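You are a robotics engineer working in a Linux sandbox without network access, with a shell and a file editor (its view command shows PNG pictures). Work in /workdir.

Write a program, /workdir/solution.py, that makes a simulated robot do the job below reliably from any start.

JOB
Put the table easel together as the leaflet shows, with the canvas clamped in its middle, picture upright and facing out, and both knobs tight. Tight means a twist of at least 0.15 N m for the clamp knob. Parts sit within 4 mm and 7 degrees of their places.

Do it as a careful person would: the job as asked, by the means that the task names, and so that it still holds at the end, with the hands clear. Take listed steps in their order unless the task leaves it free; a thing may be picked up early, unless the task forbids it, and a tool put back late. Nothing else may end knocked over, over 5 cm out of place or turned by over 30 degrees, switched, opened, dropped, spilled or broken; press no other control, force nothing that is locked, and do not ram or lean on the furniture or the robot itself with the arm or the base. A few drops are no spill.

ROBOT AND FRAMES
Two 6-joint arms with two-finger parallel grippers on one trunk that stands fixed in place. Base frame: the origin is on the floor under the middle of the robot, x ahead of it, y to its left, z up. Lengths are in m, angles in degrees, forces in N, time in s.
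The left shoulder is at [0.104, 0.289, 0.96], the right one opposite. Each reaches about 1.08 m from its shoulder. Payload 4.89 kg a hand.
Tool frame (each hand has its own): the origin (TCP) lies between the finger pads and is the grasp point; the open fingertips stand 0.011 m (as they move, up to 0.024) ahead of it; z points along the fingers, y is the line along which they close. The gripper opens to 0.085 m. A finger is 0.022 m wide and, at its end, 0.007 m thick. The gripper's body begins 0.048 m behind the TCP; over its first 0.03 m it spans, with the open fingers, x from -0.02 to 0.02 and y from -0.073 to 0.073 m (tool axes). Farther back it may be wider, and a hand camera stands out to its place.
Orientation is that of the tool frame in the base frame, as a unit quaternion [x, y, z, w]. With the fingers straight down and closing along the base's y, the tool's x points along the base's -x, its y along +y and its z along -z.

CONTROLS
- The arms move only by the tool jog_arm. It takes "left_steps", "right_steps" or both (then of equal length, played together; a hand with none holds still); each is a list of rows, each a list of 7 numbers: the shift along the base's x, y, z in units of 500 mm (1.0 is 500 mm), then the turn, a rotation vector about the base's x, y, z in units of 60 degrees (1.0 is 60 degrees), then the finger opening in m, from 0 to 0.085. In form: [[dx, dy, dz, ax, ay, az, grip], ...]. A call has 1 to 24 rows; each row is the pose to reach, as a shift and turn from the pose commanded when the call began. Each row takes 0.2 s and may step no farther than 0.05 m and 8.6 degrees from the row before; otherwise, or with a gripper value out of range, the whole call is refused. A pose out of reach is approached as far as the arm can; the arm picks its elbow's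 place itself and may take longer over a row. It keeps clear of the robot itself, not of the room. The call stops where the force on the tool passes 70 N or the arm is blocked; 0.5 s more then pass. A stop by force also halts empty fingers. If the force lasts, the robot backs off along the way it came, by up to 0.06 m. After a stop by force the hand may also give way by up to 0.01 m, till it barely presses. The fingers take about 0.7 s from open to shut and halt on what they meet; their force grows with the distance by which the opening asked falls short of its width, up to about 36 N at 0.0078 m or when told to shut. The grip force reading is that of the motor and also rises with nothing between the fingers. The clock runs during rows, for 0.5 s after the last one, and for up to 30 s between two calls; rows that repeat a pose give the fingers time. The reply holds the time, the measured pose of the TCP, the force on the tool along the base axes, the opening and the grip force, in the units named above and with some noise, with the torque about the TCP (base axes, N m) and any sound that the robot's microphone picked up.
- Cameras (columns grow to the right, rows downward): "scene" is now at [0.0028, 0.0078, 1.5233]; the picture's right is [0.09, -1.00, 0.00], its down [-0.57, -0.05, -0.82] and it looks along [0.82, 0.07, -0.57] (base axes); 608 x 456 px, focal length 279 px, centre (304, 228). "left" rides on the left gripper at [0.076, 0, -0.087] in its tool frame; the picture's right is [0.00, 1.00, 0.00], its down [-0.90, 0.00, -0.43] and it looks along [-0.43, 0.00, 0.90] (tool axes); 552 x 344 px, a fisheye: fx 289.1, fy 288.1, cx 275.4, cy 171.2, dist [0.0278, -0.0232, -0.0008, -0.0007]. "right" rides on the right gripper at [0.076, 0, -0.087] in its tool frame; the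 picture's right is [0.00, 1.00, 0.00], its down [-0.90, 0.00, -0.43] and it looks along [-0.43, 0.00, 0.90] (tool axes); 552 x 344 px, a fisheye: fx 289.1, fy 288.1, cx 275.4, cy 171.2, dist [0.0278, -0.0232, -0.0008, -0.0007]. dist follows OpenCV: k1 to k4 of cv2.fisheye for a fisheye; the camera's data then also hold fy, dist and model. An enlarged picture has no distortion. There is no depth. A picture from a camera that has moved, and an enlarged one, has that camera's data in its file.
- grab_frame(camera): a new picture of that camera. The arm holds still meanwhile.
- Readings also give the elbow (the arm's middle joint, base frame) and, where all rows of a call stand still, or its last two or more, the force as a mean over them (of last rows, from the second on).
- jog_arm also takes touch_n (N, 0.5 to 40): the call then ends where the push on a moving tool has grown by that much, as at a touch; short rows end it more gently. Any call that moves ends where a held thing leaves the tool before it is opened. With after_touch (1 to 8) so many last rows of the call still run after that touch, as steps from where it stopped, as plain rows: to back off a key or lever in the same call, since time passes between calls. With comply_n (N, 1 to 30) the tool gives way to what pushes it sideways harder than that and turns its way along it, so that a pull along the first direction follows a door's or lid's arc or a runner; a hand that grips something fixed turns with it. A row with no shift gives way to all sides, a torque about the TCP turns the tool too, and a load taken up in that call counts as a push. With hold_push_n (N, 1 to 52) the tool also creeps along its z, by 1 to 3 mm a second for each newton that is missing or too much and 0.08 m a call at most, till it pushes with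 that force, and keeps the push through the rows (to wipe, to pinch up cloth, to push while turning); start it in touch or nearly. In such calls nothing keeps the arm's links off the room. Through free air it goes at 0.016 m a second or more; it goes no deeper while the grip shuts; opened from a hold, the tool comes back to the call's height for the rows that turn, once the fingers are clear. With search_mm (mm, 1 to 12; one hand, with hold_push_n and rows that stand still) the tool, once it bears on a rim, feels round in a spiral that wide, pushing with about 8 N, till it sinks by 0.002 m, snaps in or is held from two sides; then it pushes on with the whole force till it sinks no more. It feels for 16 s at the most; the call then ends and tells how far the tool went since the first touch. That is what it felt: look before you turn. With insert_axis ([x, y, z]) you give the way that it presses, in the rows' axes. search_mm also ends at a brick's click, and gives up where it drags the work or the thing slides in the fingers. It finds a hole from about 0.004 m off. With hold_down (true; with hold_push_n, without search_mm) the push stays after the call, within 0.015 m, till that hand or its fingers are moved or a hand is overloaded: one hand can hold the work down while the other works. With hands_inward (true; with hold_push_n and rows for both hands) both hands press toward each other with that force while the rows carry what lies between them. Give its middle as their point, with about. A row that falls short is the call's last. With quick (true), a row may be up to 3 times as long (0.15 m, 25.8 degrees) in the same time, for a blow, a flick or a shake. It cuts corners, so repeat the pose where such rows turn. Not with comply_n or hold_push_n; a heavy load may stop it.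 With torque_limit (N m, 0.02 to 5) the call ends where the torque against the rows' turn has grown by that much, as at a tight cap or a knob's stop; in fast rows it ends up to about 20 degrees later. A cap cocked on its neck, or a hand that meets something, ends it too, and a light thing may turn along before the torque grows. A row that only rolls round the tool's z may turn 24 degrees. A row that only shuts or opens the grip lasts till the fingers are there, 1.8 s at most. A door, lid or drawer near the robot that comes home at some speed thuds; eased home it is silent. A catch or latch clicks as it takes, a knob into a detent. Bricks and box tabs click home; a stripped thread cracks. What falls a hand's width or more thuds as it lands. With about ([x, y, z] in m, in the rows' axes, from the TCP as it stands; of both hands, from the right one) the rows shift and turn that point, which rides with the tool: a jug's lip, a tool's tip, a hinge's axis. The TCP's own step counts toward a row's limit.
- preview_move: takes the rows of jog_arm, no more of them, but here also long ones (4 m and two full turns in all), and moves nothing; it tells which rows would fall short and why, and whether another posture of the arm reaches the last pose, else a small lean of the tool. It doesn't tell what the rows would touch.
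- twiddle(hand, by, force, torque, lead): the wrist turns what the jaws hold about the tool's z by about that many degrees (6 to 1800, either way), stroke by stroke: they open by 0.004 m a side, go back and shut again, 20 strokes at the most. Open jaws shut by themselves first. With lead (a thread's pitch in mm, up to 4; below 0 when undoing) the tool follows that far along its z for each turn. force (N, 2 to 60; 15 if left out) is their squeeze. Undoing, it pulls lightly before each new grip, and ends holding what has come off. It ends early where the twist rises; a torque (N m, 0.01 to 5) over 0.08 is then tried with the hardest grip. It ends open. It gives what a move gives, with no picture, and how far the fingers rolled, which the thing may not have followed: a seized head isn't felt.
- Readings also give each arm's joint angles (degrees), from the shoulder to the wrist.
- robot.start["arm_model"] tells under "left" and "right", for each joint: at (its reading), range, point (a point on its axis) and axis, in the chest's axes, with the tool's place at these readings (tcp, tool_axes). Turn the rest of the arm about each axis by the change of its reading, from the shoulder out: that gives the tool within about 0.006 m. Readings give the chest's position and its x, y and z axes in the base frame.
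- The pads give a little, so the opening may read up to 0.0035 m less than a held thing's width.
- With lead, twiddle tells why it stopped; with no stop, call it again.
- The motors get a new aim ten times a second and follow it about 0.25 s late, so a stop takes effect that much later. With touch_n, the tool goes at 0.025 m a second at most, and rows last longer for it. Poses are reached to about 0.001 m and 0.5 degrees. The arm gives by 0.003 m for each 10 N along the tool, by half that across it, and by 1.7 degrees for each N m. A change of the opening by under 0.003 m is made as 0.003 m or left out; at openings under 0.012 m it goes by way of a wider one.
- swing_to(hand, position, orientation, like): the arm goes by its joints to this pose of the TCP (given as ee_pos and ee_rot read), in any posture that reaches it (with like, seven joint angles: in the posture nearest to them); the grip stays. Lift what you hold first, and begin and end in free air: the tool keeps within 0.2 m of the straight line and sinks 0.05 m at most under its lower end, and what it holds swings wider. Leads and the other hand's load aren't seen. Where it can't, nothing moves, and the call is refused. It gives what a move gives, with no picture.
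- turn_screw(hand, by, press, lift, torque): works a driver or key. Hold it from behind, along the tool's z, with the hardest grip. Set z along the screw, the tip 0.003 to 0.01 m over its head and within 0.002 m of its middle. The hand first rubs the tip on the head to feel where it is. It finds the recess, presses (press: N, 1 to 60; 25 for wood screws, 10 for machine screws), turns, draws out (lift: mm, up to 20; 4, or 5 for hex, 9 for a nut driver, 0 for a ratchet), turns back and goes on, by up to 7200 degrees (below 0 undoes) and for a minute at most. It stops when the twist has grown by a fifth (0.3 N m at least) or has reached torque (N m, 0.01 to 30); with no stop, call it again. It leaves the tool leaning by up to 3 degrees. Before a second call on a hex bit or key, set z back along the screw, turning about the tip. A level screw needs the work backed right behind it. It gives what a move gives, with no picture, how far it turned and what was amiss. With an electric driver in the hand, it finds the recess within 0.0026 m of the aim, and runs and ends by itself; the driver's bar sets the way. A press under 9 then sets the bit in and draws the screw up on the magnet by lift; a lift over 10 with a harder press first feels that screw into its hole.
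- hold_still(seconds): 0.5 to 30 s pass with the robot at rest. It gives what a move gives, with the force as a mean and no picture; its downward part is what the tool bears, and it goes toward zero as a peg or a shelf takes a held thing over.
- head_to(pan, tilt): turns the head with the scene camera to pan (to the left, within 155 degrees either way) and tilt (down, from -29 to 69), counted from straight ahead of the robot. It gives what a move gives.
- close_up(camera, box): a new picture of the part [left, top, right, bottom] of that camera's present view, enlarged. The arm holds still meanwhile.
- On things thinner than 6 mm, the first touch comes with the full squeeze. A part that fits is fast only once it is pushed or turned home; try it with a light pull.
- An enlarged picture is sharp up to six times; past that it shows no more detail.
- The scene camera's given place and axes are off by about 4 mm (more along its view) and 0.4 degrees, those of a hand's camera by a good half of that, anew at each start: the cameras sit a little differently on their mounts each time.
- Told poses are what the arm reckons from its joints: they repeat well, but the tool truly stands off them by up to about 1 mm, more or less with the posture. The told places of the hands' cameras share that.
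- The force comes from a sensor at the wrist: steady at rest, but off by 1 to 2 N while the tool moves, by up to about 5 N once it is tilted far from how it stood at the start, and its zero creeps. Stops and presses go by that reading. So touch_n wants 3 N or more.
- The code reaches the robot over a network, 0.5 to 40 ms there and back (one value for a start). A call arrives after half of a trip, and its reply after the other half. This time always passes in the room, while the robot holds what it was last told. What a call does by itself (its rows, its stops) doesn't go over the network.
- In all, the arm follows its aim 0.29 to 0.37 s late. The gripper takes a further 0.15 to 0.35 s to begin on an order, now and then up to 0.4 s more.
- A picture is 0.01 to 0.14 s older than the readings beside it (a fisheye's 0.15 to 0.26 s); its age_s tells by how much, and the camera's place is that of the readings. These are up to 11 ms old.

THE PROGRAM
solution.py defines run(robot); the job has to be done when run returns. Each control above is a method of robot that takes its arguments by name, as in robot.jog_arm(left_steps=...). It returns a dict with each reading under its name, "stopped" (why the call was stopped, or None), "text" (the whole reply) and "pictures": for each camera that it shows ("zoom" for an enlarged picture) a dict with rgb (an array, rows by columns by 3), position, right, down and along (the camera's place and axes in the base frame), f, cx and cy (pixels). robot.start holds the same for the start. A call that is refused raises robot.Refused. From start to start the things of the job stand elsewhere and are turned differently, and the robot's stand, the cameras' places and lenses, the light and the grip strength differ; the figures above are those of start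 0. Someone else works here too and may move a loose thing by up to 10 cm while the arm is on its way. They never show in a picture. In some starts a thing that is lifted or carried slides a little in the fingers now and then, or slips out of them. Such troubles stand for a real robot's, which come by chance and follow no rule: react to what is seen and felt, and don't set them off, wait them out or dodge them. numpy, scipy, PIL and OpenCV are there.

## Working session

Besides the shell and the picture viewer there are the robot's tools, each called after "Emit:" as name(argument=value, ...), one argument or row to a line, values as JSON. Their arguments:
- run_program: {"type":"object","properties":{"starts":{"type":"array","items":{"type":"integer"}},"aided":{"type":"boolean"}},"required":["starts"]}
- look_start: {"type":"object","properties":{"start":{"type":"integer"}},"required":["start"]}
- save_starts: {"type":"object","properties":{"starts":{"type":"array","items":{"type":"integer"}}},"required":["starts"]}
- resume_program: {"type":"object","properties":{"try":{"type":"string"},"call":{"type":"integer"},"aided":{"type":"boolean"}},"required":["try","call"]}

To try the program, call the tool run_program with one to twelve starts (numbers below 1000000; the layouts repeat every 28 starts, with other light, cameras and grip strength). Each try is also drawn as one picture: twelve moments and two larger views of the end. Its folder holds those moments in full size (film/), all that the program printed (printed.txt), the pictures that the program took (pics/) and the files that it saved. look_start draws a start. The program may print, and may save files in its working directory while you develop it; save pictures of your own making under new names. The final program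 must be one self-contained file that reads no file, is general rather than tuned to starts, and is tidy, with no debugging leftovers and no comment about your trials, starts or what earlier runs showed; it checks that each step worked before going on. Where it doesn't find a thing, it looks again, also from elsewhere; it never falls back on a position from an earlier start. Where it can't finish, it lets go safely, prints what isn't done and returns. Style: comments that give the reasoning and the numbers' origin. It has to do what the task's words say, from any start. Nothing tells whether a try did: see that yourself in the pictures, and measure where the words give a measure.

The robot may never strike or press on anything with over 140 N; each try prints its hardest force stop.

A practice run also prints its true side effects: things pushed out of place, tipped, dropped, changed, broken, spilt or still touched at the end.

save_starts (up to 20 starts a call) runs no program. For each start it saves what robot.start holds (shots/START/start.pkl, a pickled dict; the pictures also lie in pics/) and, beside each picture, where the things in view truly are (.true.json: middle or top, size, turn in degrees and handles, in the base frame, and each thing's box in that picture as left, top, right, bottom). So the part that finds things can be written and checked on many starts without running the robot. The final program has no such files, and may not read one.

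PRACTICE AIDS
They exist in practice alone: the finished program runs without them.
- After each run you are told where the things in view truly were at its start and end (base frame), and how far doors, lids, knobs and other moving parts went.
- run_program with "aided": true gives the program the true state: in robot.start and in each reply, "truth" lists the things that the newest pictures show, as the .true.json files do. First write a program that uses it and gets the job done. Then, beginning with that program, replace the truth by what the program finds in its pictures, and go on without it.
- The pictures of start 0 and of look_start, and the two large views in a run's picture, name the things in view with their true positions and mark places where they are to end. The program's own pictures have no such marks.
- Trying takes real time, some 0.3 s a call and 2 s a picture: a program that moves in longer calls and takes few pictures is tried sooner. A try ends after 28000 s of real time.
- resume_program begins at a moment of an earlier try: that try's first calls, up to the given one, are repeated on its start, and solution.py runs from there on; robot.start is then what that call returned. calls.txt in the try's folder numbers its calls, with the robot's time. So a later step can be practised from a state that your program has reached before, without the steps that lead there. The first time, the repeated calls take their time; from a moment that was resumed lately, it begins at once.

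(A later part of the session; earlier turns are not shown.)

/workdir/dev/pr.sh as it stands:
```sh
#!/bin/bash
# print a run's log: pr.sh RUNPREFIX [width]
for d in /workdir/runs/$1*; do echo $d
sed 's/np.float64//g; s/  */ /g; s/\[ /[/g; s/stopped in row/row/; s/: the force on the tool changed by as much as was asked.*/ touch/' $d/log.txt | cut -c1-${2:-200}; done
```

```bash
grep -hE "OK|FAIL|slow" /tmp/m_a.txt /tmp/m_b.txt | cut -c1-200 | tail -32; cd /workdir/dev; ./pr.sh 021_start58 170 | head -330
```

```text
[1071s c567] OK 0 cpu 62
[1036s c558] OK 2 cpu 52
[1125s c603] OK 4 cpu 62
[470s c206] FAIL 6 clamp Setback("the clamp couldn't be put in")
[1078s c582] OK 8 cpu 54
[1019s c564] OK 10 cpu 58
[1176s c634] OK 12 cpu 60
[1070s c572] OK 14 cpu 65
[1159s c630] OK 16 cpu 58
[1126s c626] OK 18 cpu 52
[1030s c568] OK 20 cpu 48
[1075s c570] OK 22 cpu 53
[1164s c610] OK 24 cpu 60
[524s c232] FAIL 26 clamp Setback("the clamp couldn't be put in")
[846s c441] FAIL 1 knob Setback("the knob couldn't be put in")
[1058s c564] OK 3 cpu 57
[1061s c569] OK 5 cpu 62
[467s c207] FAIL 7 clamp Setback("the clamp couldn't be put in")
[1036s c556] OK 9 cpu 60
[1080s c584] OK 11 cpu 55
[1114s c603] OK 13 cpu 50
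[878s c436] FAIL 15 knob Setback("the knob couldn't be put in")
[1019s c551] OK 17 cpu 46
[1046s c566] OK 19 cpu 55
[1050s c569] OK 21 cpu 56
[1019s c550] OK 23 cpu 51
[1039s c558] OK 25 cpu 59
[1087s c583] OK 27 cpu 49
/workdir/runs/021_start58
[54s c30] best_fit clamp 4 3 2 0.87 [-8.67 -284.01 3.07] r[-0.13 8.71 0.09]
[54s c30] spot_in clamp 4 [-8.67 -284.01 3.07] r[-0.13 8.71 0.09] 6s
[76s c34] best_fit clamp 2 1 2 0.79 [-7.95 -283.4 2.8 ] r[0.1 8.33 0.24]
[76s c34] best_fit clamp 2 4 2 0.79 [-7.94 -283.39 2.79] r[0.1 8.31 0.24]
[76s c34] confirm clamp True
[76s c34] best_fit cup 4 3 2 0.73 [50.39 -256.06 -0.71] r[-0.56 -0.6 122.57]
[76s c34] spot_in cup 4 [50.39 -256.06 -0.71] r[-0.56 -0.6 122.57] 4s
[88s c38] best_fit cup 2 1 2 0.72 [50.39 -255.61 0.42] r[-0.76 -0.66 122.57]
[88s c38] best_fit cup 2 2 2 0.72 [50.42 -255.48 0.37] r[-0.68 -0.87 122.57]
[88s c38] confirm cup True
[88s c38] best_fit knob 4 3 2 0.79 [-90.36 -150.41 0.49] r[-1.55 -1.36 -102.83]
[88s c38] spot_in knob 4 [-90.36 -150.41 0.49] r[-1.55 -1.36 -102.83] 4s
[100s c42] best_fit knob 2 1 2 0.84 [-90.17 -150.15 -0.38] r[-0.44 -0.03 -102.84]
[100s c42] best_fit knob 2 2 2 0.84 [-90.17 -150.15 -0.38] r[-0.43 -0.02 -102.84]
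[100s c42] confirm knob True
[100s c42] best_fit knob 4 3 2 0.53 [35.84 -468.43 22.47] r[-84.93 -114.48 37.22]
[100s c42] spot_in knob 4 [35.84 -468.43 22.47] r[-84.93 -114.48 37.22] 4s
[113s c47] best_fit knob 2 1 2 0.28 [33.56 -466.24 20.75] r[-84.29 -112.05 36.57]
[113s c47] best_fit knob 2 2 2 0.31 [19.11 -464.39 8.43] r[51.61 33.8 95.1 ]
[113s c47] best_fit knob 2 1 8 0.32 [33.68 -466.24 21.32] r[-73.03 -91.88 43.66]
[113s c47] best_fit knob 2 2 2 0.39 [34.46 -467.93 21.07] r[-74.79 -87.68 38.57]
[113s c47] confirm knob False
[122s c53] best_fit knob 3 3 2 0.57 [94.22 -302.8 82.39] r[83.78 61.26 89.29]
[122s c53] spot_in knob 3 None 3s
[133s c58] best_fit knob 3 3 2 0.67 [152.39 -304.57 0.14] r[-0.14 2.75 43.22]
[133s c58] spot_in knob 3 [152.39 -304.57 0.14] r[-0.14 2.75 43.22] 4s
[153s c67] best_fit knob 2 1 2 0.86 [152.86 -304.95 0.61] r[0.1 0.36 43.23]
[153s c67] best_fit knob 2 2 2 0.86 [152.87 -304.96 0.61] r[0.09 0.35 43.23]
[153s c67] confirm knob True
[153s c67] saved state.pkl
[153s c67] == usable upright {'left': [0.3, 0.5], 'right': [0.3, 0.5, 0.75, 0.78]} 0.0s
[153s c67] pick ('left', (0.022), '[-14.65 0. 118.93] r[0. 105. 0.]', array([0., 0., 1.]), 'skew', 0, 'passes', 0) 0.0s
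[159s c70] see_lying True [-149.01 144.19 15.78] r[-0.01 89.99 -0.03]
[165s c73] take True left 0.0221 34.1 [0.78 0. -0.29] r[0. -0.35 0. ]
[177s c79] carry [0.29 0.73 53.53] r[0.15 -0.2 -0.35] F[-1.07 0.1 -2.01] T[0.02 -0.29 0.02]
[186s c86] see_held 0.92 [(0.88, 139.0), (0.99, 108.0), (0.42, 4.0)] grasp [-16.5 -0.21 118.42] r[-0.24 104.77 0.23]
[186s c86] joint [1.87 1.86 53.38] r[0.11 -0.33 -0.56] F[-1.03 -0.21 -2.21] T[0.03 -0.33 0.07] []
[188s c87] carry [-0.6 -0.54 52.68] r[-0.17 0.18 0.42] F[-1.02 0.29 -2.31] T[0.01 -0.33 -0.04]
[190s c88] carry [0.22 0. 43.38] r[-0.12 0.18 -0.15] F[-1.21 -0.01 -2.35] T[0.03 -0.33 0.03]
[190s c89] STOP jog_arm row 10 (left hand) touch
[192s c89] slide [0.38 0.39 39.13] r[-0.03 -0.07 -0.07] F[-1.05 -0. -0.39] T[0.05 -0.31 0.08]
[212s c90] feel [-0.68 -0.31 -0.87] r[0.23 -0.39 2.35] F[1.72 0.51 4.67] T[-0.03 -0.57 -0.37] ["left joints allow a turn about the tool's z of: [180.0, -160.0]", 'the lef
[212s c91] STOP jog_arm row 6 (left hand) touch
[214s c91] slide [-0.97 -0.23 -0.92] r[0.28 -0.39 1.62] F[-0.24 0.4 -0.35] T[0.05 -0.32 -0.06]
[217s c96] seat [0.63 0.28 0.77] r[-0.07 0.44 0.17] True
[217s c96] DONE upright cpu 5
[217s c96] saved state0.pkl
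[217s c96] == usable upright {'left': [0.3, 0.5], 'right': []} 0.0s
[217s c96] pick ('left', (0.022), '[-14.65 0. 118.93] r[0. 105. 0.]', array([0., 0., 1.]), 'skew', 0, 'passes', 0) 0.0s
[234s c105] see_lying True [-149.01 204.33 15.95] r[0.02 90.02 -0.06]
[240s c108] take True left 0.0221 34.4 [0.09 0. -0.5 ] r[0. -0.04 0. ]
[254s c115] carry [-0.11 0.37 52.84] r[0.06 0.04 0.17] F[-0.99 0.39 -1.9 ] T[0.01 -0.27 -0.02]
[263s c120] see_held 0.92 [(0.93, 147.0), (0.98, 108.0), (0.76, 62.0)] grasp [-16.25 0.04 118.91] r[-0.32 105.05 0.11]
[263s c120] joint [1.8 0.74 52.74] r[0.15 -0.05 0. ] F[-0.99 0.19 -1.9 ] T[0.02 -0.27 0. ] []
[264s c121] carry [0.53 -0.63 53.12] r[-0.19 -0.05 -0.47] F[-1.03 0.39 -1.7 ] T[0.01 -0.27 -0.03]
[266s c122] carry [-0.17 -0.88 43.16] r[-0.25 -0.05 -0.06] F[-1.17 0.08 -2.03] T[0.01 -0.3 0.01]
[266s c123] STOP jog_arm row 10 (left hand) touch
[268s c123] slide [0.68 -0.18 39.03] r[-0.17 -0.21 0.02] F[-0.79 0.69 -0.75] T[0.07 -0.37 0. ]
[289s c124] feel [-0.05 -0.16 -0.42] r[-0.31 -0.87 2.22] F[5.85 3.07 5.28] T[0.25 -0.55 -0.18] ["left joints allow a turn about the tool's z of: [170.0, -170.0]", 'the le
[289s c125] STOP jog_arm row 6 (left hand) touch
[290s c125] slide [-0.39 -0.25 -0.37] r[-0.42 -0.62 1.65] F[3.14 1.03 -0.57] T[0.12 -0.45 0.02]
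[294s c130] seat [0.53 0.06 0.54] r[-0.06 0.54 -0.15] True
[294s c130] DONE upright cpu 6
[294s c130] saved state1.pkl
[294s c130] == usable peg {'left': [0.3, 0.5, 0.7, 1.64], 'right': [0.3, 0.5, 0.7, 0.72, 0.74, 0.81]} 0.1s
[294s c130] pick ('left', 0.014, '[3.56 3.56 30.78] r[63.5 -153.31 8.36]', array([0., 0., 1.]), 'skew', 0, 'passes', 0) 0.1s
[309s c136] see_lying True [-119.25 -50.79 27.43] r[0.25 0.03 0.03]
[315s c139] take True left 0.0137 33.5 [-0.01 -0. -0.22] r[-0. 0.28 -0. ]
[328s c145] carry [0.46 -0.52 29.65] r[-0.08 0.01 0. ] F[-1.6 0.1 1.04] T[0.02 -0.31 -0.01]
[333s c149] see_held 0.73 [(0.86, 72.0), (0.57, 58.0), (0.0, 0.0)] grasp [4.42 -1.17 30.85] r[0.07 -165.75 -0.41]
[333s c149] joint [0.21 0.05 31.19] r[-0.34 0.45 0. ] F[-1.73 0.1 1.1 ] T[0. -0.34 -0.01] ['[-0. -54.74 -39.99] r[0. 0.6 -0.02]']
[335s c150] carry [-0.49 0.26 30.08] r[0.07 0.04 0.07] F[-1.53 0.1 1.14] T[0.01 -0.3 -0.02]
[337s c151] carry [0.5 -0.06 25.28] r[0.07 0.04 0.07] F[-1.53 0.2 1.14] T[0. -0.32 -0.01]
[337s c152] STOP jog_arm row 10 (left hand) touch
[339s c152] slide [0.65 0.32 21.14] r[0.07 0.04 0.07] F[-1.33 0.31 1.69] T[-0.04 -0.31 -0.01]
[339s c152] Setback: the peg didn't go in.
[343s c154] slide [0.84 0.46 30.02] r[0.07 0.04 0.07] F[-1.58 0.2 0.83] T[-0.01 -0.31 -0. ]
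[343s c154] == usable peg {'left': [0.3, 0.5, 0.7, 1.64], 'right': [0.3, 0.5, 0.7, 0.71, 0.72, 0.8]} 0.1s
[351s c157] carry [0.31 0.46 29.62] r[0.07 0.04 0.07] F[-1.72 0.21 1.61] T[-0.02 -0.35 -0.01]
[357s c161] see_held 0.71 [(0.83, 67.0), (0.56, 50.0), (0.0, 0.0)] grasp [4.71 -0.81 30.78] r[-0.02 -165.38 0.23]
[357s c161] joint [0.17 0.25 30.15] r[0.38 -0.36 0.32] F[-1.69 0.3 1.41] T[-0.02 -0.34 -0. ] ['[0.07 -54.59 -40.01] r[0.25 0.63 0.01]']
[359s c162] carry [0.2 -0.09 30.05] r[0.03 -0.37 -0.32] F[-1.61 0.1 1.53] T[0.02 -0.33 0.01]
[360s c163] carry [-0.83 -0.54 25.05] r[-0.11 0.05 0.17] F[-1.39 0.2 1.47] T[0.01 -0.3 0.01]
[360s c164] STOP jog_arm row 10 (left hand) touch
[363s c164] slide [-0.58 0.17 20.93] r[-0.03 0.05 0.25] F[-1.74 0.5 1.71] T[0.05 -0.32 -0.01]
[363s c164] Setback: the peg didn't go in.
[367s c166] slide [-0.96 -0.18 29.6 ] r[-0.03 0.05 0.25] F[-1.44 0. 1.16] T[0.02 -0.29 -0.01]
[367s c166] == usable peg {'left': [0.3, 0.5, 0.7, 1.64], 'right': [0.3, 0.5, 0.7, 0.7, 0.71, 0.8]} 0.1s
[375s c169] carry [-0.1 -0.27 29.87] r[-0.03 0.05 0.25] F[-1.39 0.4 1.47] T[-0.04 -0.32 0.01]
[381s c173] see_held 0.85 [(0.81, 66.0), (0.92, 37.0), (0.0, 0.0)] grasp [5.41 -0.02 30.06] r[-0.05 -163.86 0.22]
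[381s c173] joint [-0.31 -1.11 30.69] r[-0.02 -1.41 0.43] F[-1.83 0.19 1.09] T[-0.01 -0.34 0. ] ['[0.17 -54.5 -39.55] r[0.37 0.57 -0.02]']
[384s c174] carry [-0.3 0.05 30.03] r[0.04 -0.02 0.01] F[-1.55 0.1 1.24] T[0.01 -0.32 0. ]
[385s c175] carry [-0.04 0.33 25.3 ] r[0.04 -0.02 0.01] F[-1.31 0.3 1.59] T[-0.02 -0.3 0.01]
[388s c176] slide [0.57 0.29 17.29] r[0.04 0.08 0.01] F[-2.49 0.49 1.88] T[-0.05 -0.3 0.03]
[391s c177] slide [0.19 0.5 3.9 ] r[0.04 0.08 0.01] F[-2.31 -0.21 1.51] T[0. -0.25 0.01]
[391s c178] STOP jog_arm row 10 (left hand) touch
[394s c178] slide [0.41 0.28 -0.02] r[0.04 0.08 0.01] F[-2. -0.2 2.58] T[0.03 -0.27 0.01]
[397s c183] seat [-0.42 0.57 -0.11] r[-0.36 -1.33 -0.08] True
[397s c183] DONE peg cpu 9
[397s c183] saved state2.pkl
[397s c183] == usable peg {'left': [0.3, 0.5, 0.7], 'right': [0.58, 0.62, 0.7, 0.85, 0.94, 0.96]} 0.1s
[397s c183] pick ('left', 0.014, '[3.56 3.56 30.78] r[63.5 -153.31 8.36]', array([0., 0., 1.]), 'skew', 0, 'passes', 0) 0.1s
[410s c188] see_lying True [-119.25 49.23 27.49] r[0.29 0.13 -0.33]
[416s c191] take True left 0.0137 34.1 [-0.05 -0. 0.15] r[-0. 0.03 0. ]
[430s c197] carry [-0.38 0.15 29.5 ] r[0.01 0.26 0.15] F[-1.53 0.32 1.76] T[-0.03 -0.34 0.01]
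[436s c201] see_held 0.7 [(0.85, 65.0), (0.53, 45.0), (0.51, 10.0)] grasp [4.33 -0.2 30.13] r[-0.17 -165.03 1.34]
[436s c201] joint [-0.4 0.06 31.48] r[0.84 -0.35 0.02] F[-1.37 0.42 1.37] T[-0.03 -0.31 0.02] ['[0.13 55.26 -39.49] r[-0.13 0.69 0.25]']
[438s c202] carry [-0.33 -0.52 30.57] r[0.11 -0.35 -0.19] F[-1.29 0.02 1.49] T[0.01 -0.29 -0.02]
[439s c203] carry [0.42 0.79 24.39] r[0.11 0.22 -0.04] F[-1.23 0.22 1.7 ] T[0.02 -0.3 0.02]
[443s c204] slide [0.26 0.6 17.36] r[0.11 0.32 -0.04] F[-1.86 0.03 1.79] T[0.02 -0.21 -0. ]
[446s c205] slide [0.39 1.03 4.05] r[0.11 0.32 -0.04] F[-2.74 -0.37 2.14] T[0.02 -0.24 0.01]
[446s c206] STOP jog_arm row 9 (left hand) touch
[448s c206] slide [0.88 0.97 0.06] r[0.11 0.22 -0.04] F[-1.83 0.33 2.2 ] T[-0.01 -0.26 0.02]
[451s c211] seat [-0.35 0.42 0.01] r[0.43 -2.67 -0.06] True
[451s c211] DONE peg cpu 6
[451s c211] saved state3.pkl
[451s c211] == usable ledge {'left': [0.23, 0.23], 'right': []} 0.0s
[451s c211] pick ('left', (0.049), '[-8.2 -0. 25.25] r[-127.28 -127.28 -0. ]', array([0., 0., 1.]), 'skew', 0, 'passes', 2) 7.9s
[472s c216] see_lying True [-30.19 283.83 0.25] r[-0.19 0.76 89.97]
[479s c219] take True left 0.0487 33.0 [-0.19 0. 0.01] r[0. 0.03 -0. ]
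[496s c228] see_held 0.77 [(0.78, 298.0), (0.75, 510.0)] grasp [-8.13 -0.98 26.27] r[-126.78 -126.75 0.35]
[504s c231] take True right 0.0161 33.9 [-0.36 0. 0.3 ] r[0. -0.04 0. ]
[508s c233] handed to right [-108.38 43.45 85.01] r[10.63 26.34 145.62]
[530s c242] see_held 0.86 [(0.88, 347.0), (0.83, 239.0)] grasp [9.25 27.62 7.3 ] r[84.15 -34.98 -36.29]
[538s c245] take True left 0.0233 33.4 [-0.16 0. -0.31] r[0. -0.17 0. ]
[541s c247] handed to left [-54.4 29.8 172.12] r[42.69 -48.21 -95.84]
[569s c256] carry [0.25 0.68 225.28] r[-0.27 0.21 0.16] F[-1.72 -0.41 -2.85] T[0.03 -0.3 0.1 ]
[574s c260] see_held 0.9 [(0.9, 322.0), (0.97, 174.0), (0.86, 209.0)] grasp [-41.46 1.68 11.31] r[68.99 69.72 69.78]
[574s c260] joint [-0.98 -2.14 225.2 ] r[-0.24 -0.05 -1.32] F[-1.76 -0.09 -2.56] T[0.02 -0.26 0.06] ['[0.28 -55.12 -40.11] r[-0.04 0.56 0.12]', '[-0.15 55.16 -40.25] r[-0
[577s c261] carry [0.02 -0.72 225.46] r[0.19 -0.34 -0.31] F[-1.55 -0.19 -2.63] T[0.04 -0.27 0.07]
[579s c262] carry [-0.12 0.69 200.03] r[0.03 0.23 0.14] F[-1.77 -0.49 -2.56] T[0.03 -0.27 0.12]
[579s c265] see_held 0.91 [(0.9, 284.0), (0.98, 172.0), (0.86, 212.0)] grasp [-42.25 0.77 11.15] r[69.02 69.35 69.7 ]
[579s c265] joint [0.68 1.59 200.05] r[0.01 0.42 0.48] F[-1.77 -0.49 -2.56] T[0.03 -0.27 0.12] ['[0.17 -55.12 -40.08] r[-0.1 0.58 -0.07]', '[-0.08 55.2 -40.27] r[-0.19 0.
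[581s c266] carry [-0.16 -0.43 200.27] r[0.23 0.03 -0.02] F[-1.7 -0.19 -2.35] T[0.03 -0.24 0.08]
[582s c267] carry [0.15 -0.28 192.64] r[0.18 -0.04 -0.08] F[-1.47 -0.19 -2.51] T[0.03 -0.26 0.07]
[586s c268] slide [-0. 0.29 184.03] r[0.23 0.03 -0.02] F[-1.63 -0.19 -2.74] T[0.03 -0.3 0.07]
[595s c270] slide [0.24 -0.05 4.24] r[-0.4 -0.04 -0.02] F[-2.13 -0.18 -2.22] T[0.01 -0.21 0.09]
[595s c271] STOP jog_arm row 14 (left hand) touch
[599s c271] slide [0.05 -0.02 -0.93] r[-0.12 -0.55 0.06] F[-1.84 0.01 0.07] T[0.06 -0.28 0.05]
[602s c276] seat [0.46 0.35 -0.5 ] r[-0.03 -4.36 0.22] True
[602s c276] DONE ledge cpu 22
[602s c276] saved state4.pkl
[602s c276] == usable canvas {'left': [0.0, 0.0, 0.0, 0.0, 0.15, 0.15, 0.2, 0.2], 'right': [0.0, 0.0, 0.16, 0.16, 0.2, 0.2, 0.26, 0.26]} 0.1s
[602s c276] == usable canvas {'left': [0.0, 0.0, 0.0, 0.0, 0.15, 0.15, 0.2, 0.2], 'right': [0.0, 0.0, 0.16, 0.16, 0.2, 0.2, 0.26, 0.26]} 0.1s
[602s c276] pick ('right', (0.016), '[-0. -94.25 74.98] r[-94.15 -94.15 -49.01]', array([0., 0., 1.]), 'skew', 0, 'passes', 0) 0.0s
[613s c282] see_lying True [110.21 -279.29 -0.75] r[0.41 0.02 -0.03]
[619s c285] take True right 0.0161 33.8 [0.19 0. 0.38] r[-0. -0.1 -0. ]
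[642s c295] carry [-11.37 0.14 22.21] r[0.03 -0.07 -0.14] F[1.4 0.29 0.05] T[-0.25 0.09 0.11]
[645s c299] see_held 0.81 [(0.77, 137.0), (0.84, 167.0), (0.82, 203.0)] grasp [0.14 -93.95 73.43] r[-93.92 -93.65 -49.04]
[645s c299] joint [-11.49 -1.02 22.52] r[-0.42 -1.58 -0.16] F[1.27 0.39 -0.44] T[-0.19 0.07 0.08] ['[0.13 -54.92 -40. ] r[-0.16 0.57 0.52]', '[-0.23 55.03 -40. ] r[-0.05 
[648s c300] carry [-11.54 -0.12 21.28] r[-0.26 0.02 -0.22] F[1.55 0.39 -0.3 ] T[-0.22 0.11 0.13]
[650s c301] carry [-1.05 0.71 10.73] r[0.42 0.22 0.48] F[1.43 0.29 -0.12] T[-0.23 0.09 0.11]
[653s c302] slide [-0.96 0.83 2.98] r[0.42 0.22 0.48] F[1.61 0.39 0.01] T[-0.25 0.1 0.12]
[653s c303] STOP jog_arm row 10 (right hand) touch
[656s c303] slide [-0.52 0.84 0.38] r[0.42 0.07 0.4 ] F[1.95 0.39 2.07] T[-0.17 0.1 0.16]
[659s c308] seat [-0.58 0.23 -0.01] r[0.2 1.35 -0.61] True
[659s c308] DONE canvas cpu 8
[659s c308] saved state5.pkl
[659s c308] == usable clamp {'left': [0.0, 0.0], 'right': [0.2, 0.2]} 0.0s
[659s c308] pick ('right', (0.049), '[-8.2 -56.8 25.25] r[-127.28 127.28 0. ]', array([0., 0., 1.]), 'skew', 0, 'passes', 1) 5.5s
[674s c312] see_lying True [-7.94 -284.16 4.19] r[-0.41 9.09 0.07]
[681s c315] take True right 0.0487 33.5 [0.39 0. -0.24] r[0. 0.39 0. ]
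[691s c321] see_held 0.88 [(0.93, 242.0), (0.85, 334.0)] grasp [-7.7 -57.54 27.53] r[126.98 -126.76 1. ]
[699s c324] take True left 0.0228 33.8 [0.28 0. -0.27] r[0. -0.11 0. ]
[702s c326] handed to left [-70.42 -199.65 85.79] r[12.41 39.91 -37.08]
[716s c332] carry [0.36 -0.02 79.07] r[0.08 0.17 0.06] F[-1.84 -0.2 -2.17] T[0.05 -0.26 0.07]
[722s c336] see_held 0.9 [(0.86, 320.0), (0.95, 212.0), (0.92, 120.0)] grasp [-49.83 -0.01 4.49] r[69.42 69.44 69.48]
[722s c336] joint [0.94 -0.5 79.35] r[0.08 -0.14 -0.67] F[-1.58 -0.19 -2.43] T[0.01 -0.31 0.06] ['[-0.14 -55.07 -40.23] r[-0.11 0.67 -0.35]', '[-0.2 55.1 -39.87] r[-0.14 
[724s c337] carry [-0.45 0.38 79.61] r[-0.11 -0.03 0.12] F[-1.57 -0.19 -2.53] T[0.03 -0.33 0.07]
[727s c338] carry [0.34 0.01 53.92] r[-0.11 -0.03 0.12] F[-1.7 0.01 -2.35] T[0.03 -0.28 0.04]
[727s c341] see_held 0.92 [(0.88, 332.0), (0.95, 213.0), (0.93, 190.0)] grasp [-50.43 0.07 4.91] r[69.68 69.67 69.21]
[727s c341] joint [1.15 -0.29 53.72] r[0.02 -0.35 0.14] F[-1.7 0.02 -2.35] T[0.03 -0.28 0.04] ['[-0.16 -55.06 -39.76] r[-0.15 0.65 0.1 ]', '[-0.17 55.04 -40.15] r[-0.23 0
[729s c342] carry [-0.19 -0.68 54.38] r[0.02 -0.35 0.14] F[-1.6 -0.08 -2.33] T[0.04 -0.29 0.06]
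[730s c343] carry [0.45 -0.09 46.27] r[-0.04 0.23 -0.43] F[-1.64 -0.28 -2.13] T[0.04 -0.28 0.07]
[734s c344] slide [0.09 0.43 38.37] r[-0.04 0.23 -0.43] F[-1.42 0.01 -2.2 ] T[0.03 -0.27 0.05]
[736s c345] slide [0. 0.42 3.58] r[-0.04 0.23 -0.43] F[-2.15 0.02 -2.13] T[0.02 -0.26 0.03]
[739s c346] slide [0.06 0.21 -1.56] r[0.12 -0.28 -0.36] F[-2.05 -0.09 1.76] T[0.05 -0.47 0.06]
[743s c351] seat [-0.47 0.41 -1.3 ] r[0.14 -0.41 0.29] True
[743s c351] DONE clamp cpu 12
[743s c351] saved state6.pkl
[743s c351] == usable top rail {'left': [0.0, 0.0], 'right': []} 0.0s
[743s c351] pick ('left', (0.022), '[-0. -0. 26.17] r[-127.28 -127.28 -0. ]', array([0., 0., 1.]), 'skew', 0, 'passes', 2) 1.9s
[756s c357] see_lying True [-30.27 364.08 0.08] r[0.08 0.08 89.99]
[762s c360] take True left 0.0221 33.6 [0.43 0. 0.17] r[0. -0.05 -0. ]
[785s c370] see_held 0.9 [(0.91, 176.0), (0.89, 274.0)] grasp [-0.11 1.32 26.88] r[127.1 127.2 0.34]
[793s c373] take True right 0.012 34.3 [0.69 0. -0.19] r[0. -0.13 0. ]
[797s c375] handed to right [-78.82 -129.17 92.17] r[-21.27 -9.52 -41.5 ]
[811s c381] see_held 0.81 [(0.83, 312.0), (0.78, 186.0)] grasp [-0.87 -43.87 5.98] r[-1.56 -127.19 -127.18]
[819s c384] take True left 0.012 33.7 [0. 0. 0.27] r[0. -0.28 0. ]
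[822s c386] handed to left [-102.35 26.05 109.47] r[-2.39 41.36 -54.28]
[843s c396] carry [0.33 0.35 36.01] r[0.12 0.14 -0.14] F[-1.7 0.3 -1.83] T[0.01 -0.31 -0.01]
[849s c400] see_held 0.9 [(0.83, 209.0), (0.95, 188.0), (0.95, 97.0)] grasp [-17.01 -0.76 5.71] r[69.16 69.83 69.82]
[849s c400] joint [-0.29 0.49 36.95] r[-0.02 -0.08 -1.59] F[-1.76 0.11 -2.05] T[0.03 -0.33 0.04] ['[-0.02 -54.99 -40.19] r[-0.13 0.56 -0.3 ]', '[0.01 55.03 -40.49] r[-0.1
[851s c401] carry [-0.13 -0.52 35.99] r[-0.32 -0.15 -0.18] F[-1.7 0.21 -2.35] T[0.02 -0.38 0.01]
[853s c402] carry [0.04 0.87 28.38] r[0.19 -0.09 -0.08] F[-1.84 0.01 -2.17] T[0.03 -0.36 0.04]
[856s c403] slide [0.33 0.87 20.71] r[0.19 -0.09 -0.08] F[-1.5 0.11 -1.8 ] T[0.04 -0.3 0.01]
[858s c404] slide [0.23 0.29 3.51] r[0.19 -0.09 -0.08] F[-1.59 0.41 -2.43] T[0.04 -0.39 -0.01]
[858s c405] STOP jog_arm row 10 (left hand) touch
[860s c405] slide [-0.2 0.97 1.05] r[-0.04 -0.31 -0.1 ] F[-1.55 -0.09 -1. ] T[0.03 -0.39 0.01]
[864s c410] seat [0.79 0.28 0.28] r[0. -0.44 0.46] True
[864s c410] DONE top rail cpu 11
[864s c410] saved state7.pkl
[864s c410] == usable knob {'left': [0.08, 0.2, 0.35], 'right': []} 0.0s
[864s c410] pick ('left', 0.028, '[7.44 -12.88 21.41] r[-108.61 62.71 76.05]', array([0., 0., 1.]), 'skew', 0, 'passes', 0) 0.0s
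[877s c415] see_lying True [-89.84 -151.05 0.01] r[0.2 0.12 -102.95]
[883s c418] take True left 0.0271 33.7 [0.08 -0. -0.41] r[-0. -0.15 -0. ]
[896s c424] carry [0.89 0.32 20.04] r[0.1 -0.09 0.06] F[-1.2 0.9 -1.23] T[-0.03 -0.28 -0.09]
[902s c428] see_held 0.84 [(0.65, 124.0), (0.96, 181.0), (0.0, 0.0)] grasp [-15.92 0.43 20.92] r[0.09 109.87 0.18]
[902s c428] joint [3.23 -0.12 21.42] r[-0.13 0.21 -0.15] F[-1.23 0.71 -1.64] T[-0.01 -0.33 -0.06] ['[-0.09 -55.11 -40.69] r[-0.16 0.16 0.15]']
[904s c429] carry [0.01 0.21 19.53] r[-0.05 0.21 -0.24] F[-1.02 0.91 -1.09] T[-0.04 -0.26 -0.09]
[905s c430] carry [-0.7 0.02 16.67] r[-0.05 0.21 -0.24] F[-0.95 0.91 -1.49] T[-0.04 -0.29 -0.09]
[905s c431] STOP jog_arm row 7 (left hand) touch
[907s c431] slide [-0.54 0.22 15.17] r[-0.05 0.21 -0.24] F[-1.03 0.81 -0.49] T[-0.02 -0.36 -0.06]
[907s c431] Setback: the knob didn't go in.
[910s c433] slide [-0.21 0.01 19.09] r[-0.13 0.21 -0.15] F[-1.43 0.61 -1.67] T[-0.02 -0.35 -0.06]
[910s c433] == usable knob {'left': [0.08, 0.2, 0.35], 'right': []} 0.0s
[918s c436] carry [0.35 -0.38 19.89] r[0.37 0.21 -0.03] F[-1.38 0.81 -1.36] T[-0.02 -0.3 -0.06]
[924s c440] see_held 0.93 [(0.89, 131.0), (0.96, 181.0), (0.0, 0.0)] grasp [-14.66 0.15 21.57] r[0.27 109.86 0.43]
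[924s c440] joint [-2.44 0.07 19.05] r[0.05 -0.09 -0.01] F[-1.27 0.41 -0.84] T[-0.01 -0.22 -0.02] ['[0.05 -55.19 -40.01] r[-0.18 0.38 0.22]']
[926s c441] carry [-0.49 0.06 19.28] r[0.13 0.01 -0.1 ] F[-1.49 0.41 -1.29] T[-0.01 -0.3 -0.03]
[927s c442] carry [-0.25 0.06 17.39] r[0.13 0.01 -0.1 ] F[-1.31 0.51 -1.15] T[-0. -0.27 -0.04]
[931s c443] slide [0.49 -0.32 9.01] r[0.13 -0.09 -0.1 ] F[-0.96 0.61 -1.39] T[-0.01 -0.29 -0.05]
[931s c444] STOP jog_arm row 8 (left hand) touch
[933s c444] slide [0.5 -0.08 6.67] r[-0.04 -0.09 -0.08] F[-1.24 0.71 -0.43] T[0.01 -0.24 -0.06]
[938s c445] sweep [-65, 55]
[942s c447] stroke -55 0.02 [0.5 0.6 0.8]
[944s c448] sweep [-45, 40]
[944s c448] sweep [-65, 55]
[944s c448] sweep [-75, 55]
[965s c458] stroke -130 0.02 [-0.2 -0.1 -0. ]
[976s c462] stroke -130 0.01 [0.1 0.4 -0.1]
[986s c466] stroke -130 0.06 [-0.1 0.1 -0. ]
[997s c470] stroke -130 0.05 [-0.2 0.1 0.3]
[1008s c474] stroke -130 0.02 [-0.3 -0.4 -0.2]
[1012s c476] on stud 4.8
[1019s c479] stroke -130 0.01 [-0.1 0.1 0.1]
[1030s c483] stroke -130 0.03 [-0.3 0.2 -0.2]
[1040s c487] stroke -130 0.01 [-0.1 0.1 0.2]
[1051s c491] stroke -130 0.01 [0.1 0.1 -0.1]
[1062s c495] stroke -130 0.02 [0.5 -0. 0.1]
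[1072s c499] stroke -130 0.03 [0.3 0.1 0.2]
[1076s c501] on stud 2.2
[1083s c504] stroke -130 0.05 [0.1 0.4 0.1]
[1094s c508] stroke -130 0.02 [-0. 0.6 0.3]
[1105s c512] stroke -130 0.02 [-0.1 0.1 0.3]
[1116s c516] stroke -130 0.04 [0.5 0.2 0.2]
[1126s c520] stroke -130 0.05 [0.5 0.1 0.3]
[1135s c524] stroke -65 0.2 [-0. -0.6 -0. ]
[1136s c526] on stud 0.32
[1141s c529] stroke -18 0.39 [-0.8 -1.3 -0.6]
[1146s c533] stroke -18 0.44 [-1.3 -0.9 -0. ]
[1149s c538] seat [-0.68 -0.21 0.41] r[0.04 -0.16 1.25] True
[1149s c538] DONE knob cpu 9
[1149s c538] saved state8.pkl
[1149s c538] == usable knob {'left': [0.08, 0.2, 0.35], 'right': []} 0.0s
[1149s c538] pick ('right', 0.028, '[-3.63 3.63 29.65] r[63.5 153.31 -8.36]', array([0., 0., 1.]), 'skew', 0, 'passes', 3) 1.5s
[1158s c541] see_lying True [152.89 -304.94 0.44] r[0.17 0.03 43.1 ]
[1164s c544] take True right 0.0259 33.0 [0.18 0. -0.13] r[0. -0.1 0. ]
[1185s c555] see_held 0.84 [(0.78, 147.0), (0.92, 120.0)] grasp [-6.8 5.29 31.25] r[63.92 153.75 -7.06]
[1192s c558] take True left 0.0161 33.9 [0.45 0. -0.08] r[0. 0.01 0. ]
[1196s c560] handed to left [-76.14 -45.24 95.03] r[12.73 -48.85 166.37]
[1216s c569] see_held 0.87 [(0.88, 73.0), (0.86, 85.0)] grasp [9.35 -8.69 9.07] r[42.19 -101.03 -100.79]
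[1224s c572] take True right 0.0276 33.8 [-0.15 -0. -0.05] r[0. -0.09 0. ]
[1227s c574] handed to right [-94.74 12.22 95.79] r[-126.86 17.04 -95.61]
[1240s c580] see_held 0.81 [(0.89, 14.0), (0.8, 220.0)] grasp [0.44 0.05 -0.65] r[0.01 0.42 120. ]
[1248s c583] take True left 0.0276 33.1 [0.11 -0. 0.33] r[0. 0.14 0. ]
[1252s c585] handed to left [-79.36 -70.11 96.11] r[-96.84 63.34 1.56]
[1268s c591] carry [0.9 -0.21 19.9 ] r[0.27 -0.01 -0.22] F[-1.9 0.41 -1.34] T[0.03 -0.28 -0.01]
[1274s c595] see_held 0.95 [(0.96, 99.0), (0.94, 204.0), (0.0, 0.0)] grasp [-15.46 0.83 17.38] r[-0.14 98.04 -0.11]
[1274s c595] joint [-1.88 -2.69 20.86] r[0.84 -0.43 0.42] F[-1.44 0.5 -1.58] T[0.02 -0.33 -0.04] ['[-0.13 54.97 -40.07] r[-0.35 0.51 -0.58]']
[1276s c596] carry [-0.13 -0.15 19.29] r[-0.21 -0.02 0.16] F[-1.73 0.1 -1.64] T[0.03 -0.34 0.03]
[1277s c597] carry [0.24 -0.02 17.22] r[0.29 -0.02 -0.32] F[-1.59 0.1 -1.31] T[0.01 -0.28 0.02]
[1277s c598] STOP jog_arm row 10 (left hand) touch
[1279s c598] slide [-0.12 0.14 13.35] r[0.37 0.14 -0.24] F[-1.52 0.1 -1.7 ] T[0.02 -0.37 -0.01]
[1279s c598] Setback: the knob didn't go in.
[1283s c600] slide [-0.13 -0.09 19.79] r[0.37 -0.02 -0.24] F[-1.47 0.1 -2.51] T[0.03 -0.44 -0.02]
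[1283s c600] == usable knob {'left': [0.08, 0.2, 0.35], 'right': []} 0.0s
[1292s c603] carry [-0.05 0.14 19.41] r[-0.29 -0.02 0.24] F[-1.5 0.5 -1.29] T[0.01 -0.26 -0.02]
[1297s c607] see_held 0.84 [(0.66, 96.0), (0.93, 207.0), (0.0, 0.0)] grasp [-16.73 1.1 17.13] r[-0.19 97.9 -0.15]
[1297s c607] joint [2.43 1.34 19.48] r[-0.23 -0.25 -0.39] F[-1.61 0.3 -1.81] T[0.01 -0.34 -0.02] ['[-0.14 54.99 -39.97] r[-0.1 0.32 -0.37]']
[1299s c608] carry [-0.72 0.07 19.84] r[0.09 0.48 0.1 ] F[-1.64 0.3 -1.61] T[0. -0.31 -0.01]
[1300s c609] carry [-0.01 -0.02 16.45] r[0.09 -0.09 0.1 ] F[-1.73 0.3 -1.12] T[0. -0.24 -0. ]
[1300s c610] STOP jog_arm row 9 (left hand) touch
[1303s c610] slide [0.58 0.18 13.71] r[0.09 -0.09 0.1 ] F[-1.84 0.1 0.08] T[0.01 -0.28 0.01]
[1303s c610] Setback: the knob didn't go in.
[1306s c612] slide [0.62 0.28 19.71] r[0.09 -0.09 0.1 ] F[-1.72 -0. -1.73] T[0.02 -0.33 0.02]
[1306s c612] == usable knob {'left': [0.08, 0.2, 0.35], 'right': []} 0.0s
[1315s c615] carry [0.47 -1.02 19.99] r[0.09 -0.09 0.1 ] F[-1.56 -0. -1.5 ] T[0.02 -0.29 0.04]
[1321s c619] see_held 0.95 [(0.94, 103.0), (0.95, 205.0), (0.0, 0.0)] grasp [-15.28 0.77 17.36] r[-0.04 98.29 0.02]
[1321s c619] joint [-2.34 0.04 19.82] r[-0.34 -0.77 -0.87] F[-1.43 0.31 -1.59] T[0.02 -0.33 -0.01] ['[-0.2 55. -40.23] r[-0.1 0.61 0.2 ]']
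[1323s c620] carry [-0.46 -0.63 19.95] r[-0.2 0.21 0.27] F[-1.63 0.51 -1.62] T[0.01 -0.33 -0.05]
[1324s c621] carry [0.08 0.64 17.29] r[-0.03 -0.2 -0.05] F[-1.51 0.01 -1.19] T[0.02 -0.28 0.02]
[1324s c622] STOP jog_arm row 10 (left hand) touch
[1326s c622] slide [0.4 0.4 12.78] r[-0.03 -0.2 -0.21] F[-1.91 0.32 -1.78] T[0.01 -0.3 -0.05]
[1326s c622] Setback: the knob didn't go in.
[1330s c624] slide [0.48 0.73 19.5 ] r[-0.03 -0.2 -0.05] F[-1.44 0.31 -2.1 ] T[0.02 -0.4 -0.03]
[1347s c632] STOP jog_arm row 18 (left hand) touch
[1355s c634] set_down [-87.96 -291.53 0.58] r[-2.75 -1.02 -1.23]
[1374s c642] best_fit knob 2 1 2 0.8 [-87.84 -290.77 0.47] r[-0.06 0.1 -1.22]
[1374s c642] confirm knob True
[1374s c642] == usable knob {'left': [0.08, 0.2, 0.35], 'right': []} 0.0s
[1374s c642] pick ('left', 0.028, '[-15.67 0. 18.2 ] r[0. 98. 0.]', array([0., 0., 1.]), 'skew', 0, 'passes', 0) 0.0s
[1390s c648] see_lying True [-88.55 -291.17 0.01] r[-0. -1.11 -1.18]
[1396s c651] take True left 0.0276 33.6 [0.01 0. -0.04] r[0. -0.02 0. ]
[1413s c660] carry [0.49 -0.93 19.81] r[-0.04 -0.21 -0.18] F[-1.24 0.41 -1.55] T[0.02 -0.32 -0.02]
[1419s c664] see_held 0.85 [(0.7, 113.0), (0.93, 208.0), (0.0, 0.0)] grasp [-17.55 0.78 17.45] r[-0.18 96.67 -0.11]
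[1419s c664] joint [-0.08 -1.63 20.01] r[0.14 0.7 -0.05] F[-1.48 0.11 -1.81] T[0.02 -0.33 0.01] ['[-0.33 55.04 -39.96] r[-0.1 1.01 0.02]']
[1421s c665] carry [-0.08 0.17 20.06] r[-0.27 0.13 0.01] F[-1.49 -0.19 -1.81] T[0.04 -0.35 0.06]
[1422s c666] carry [0.36 0.27 16.98] r[0.29 -0.29 0.12] F[-1.52 0.31 -1.62] T[0.03 -0.33 -0. ]
[1422s c667] STOP jog_arm row 9 (left hand) touch
[1424s c667] slide [0.08 0.13 13.67] r[0.3 -0.29 -0.05] F[-1.16 0.01 -0.32] T[0.04 -0.3 0.02]
[1424s c667] Setback: the knob didn't go in.
[1428s c669] slide [-0.27 0.03 19.2 ] r[0.3 -0.29 -0.05] F[-1.29 0.21 -1.77] T[0.03 -0.34 -0. ]
[1428s c669] == usable knob {'left': [0.08, 0.2, 0.35], 'right': []} 0.0s
[1437s c672] carry [0.68 0.52 19.55] r[0.22 0.29 0.03] F[-1.66 0.41 -1.44] T[0.02 -0.32 -0.01]
[1443s c676] see_held 0.85 [(0.68, 109.0), (0.93, 213.0), (0.0, 0.0)] grasp [-17.84 1.05 17.49] r[-0.15 96.54 -0.05]
[1443s c676] joint [4.97 0.37 19.67] r[0.15 1.08 0.41] F[-1.43 0.4 -1.67] T[0.01 -0.34 -0.02] ['[-0.17 54.97 -39.91] r[-0.1 0.19 -0.38]']
[1445s c677] carry [0.04 -1.05 19.89] r[-0.08 0. 0.32] F[-1.1 0.1 -1.82] T[0.02 -0.35 0.01]
[1445s c680] see_held 0.87 [(0.74, 107.0), (0.94, 214.0), (0.0, 0.0)] grasp [-17.35 0.89 17.52] r[-0.21 96.71 -0.13]
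[1445s c680] joint [-1.27 -0.75 20.12] r[-0.02 -0.32 0.57] F[-1.1 0.09 -1.82] T[0.02 -0.35 0.01] ['[-0.08 54.94 -40.12] r[-0.08 0.33 -0.61]']
[1446s c681] carry [-0.22 0.52 19.29] r[-0. -0.32 0.08] F[-1.51 -0.01 -1.79] T[0.04 -0.36 0.04]
[1448s c682] carry [0.2 -0.32 17.01] r[0.01 0.19 -0.4 ] F[-1.66 -0.11 -1.52] T[0.03 -0.31 0.05]
[1451s c683] slide [0.31 -0.52 8.49] r[0.01 0.19 -0.4 ] F[-1.47 0.19 -1.99] T[0.03 -0.37 0.01]
[1451s c684] STOP jog_arm row 8 (left hand) touch
[1453s c684] slide [-0.21 -0.47 6.61] r[0.17 0.03 -0.4 ] F[-1.47 0.29 -0.87] T[0.12 -0.42 0.03]
[1459s c685] sweep [-55, 40]
[1462s c687] stroke -55 0.01 [0.3 -0.2 0.2]
[1464s c688] sweep [-60, 40]
[1464s c688] sweep [-85, 60]
```

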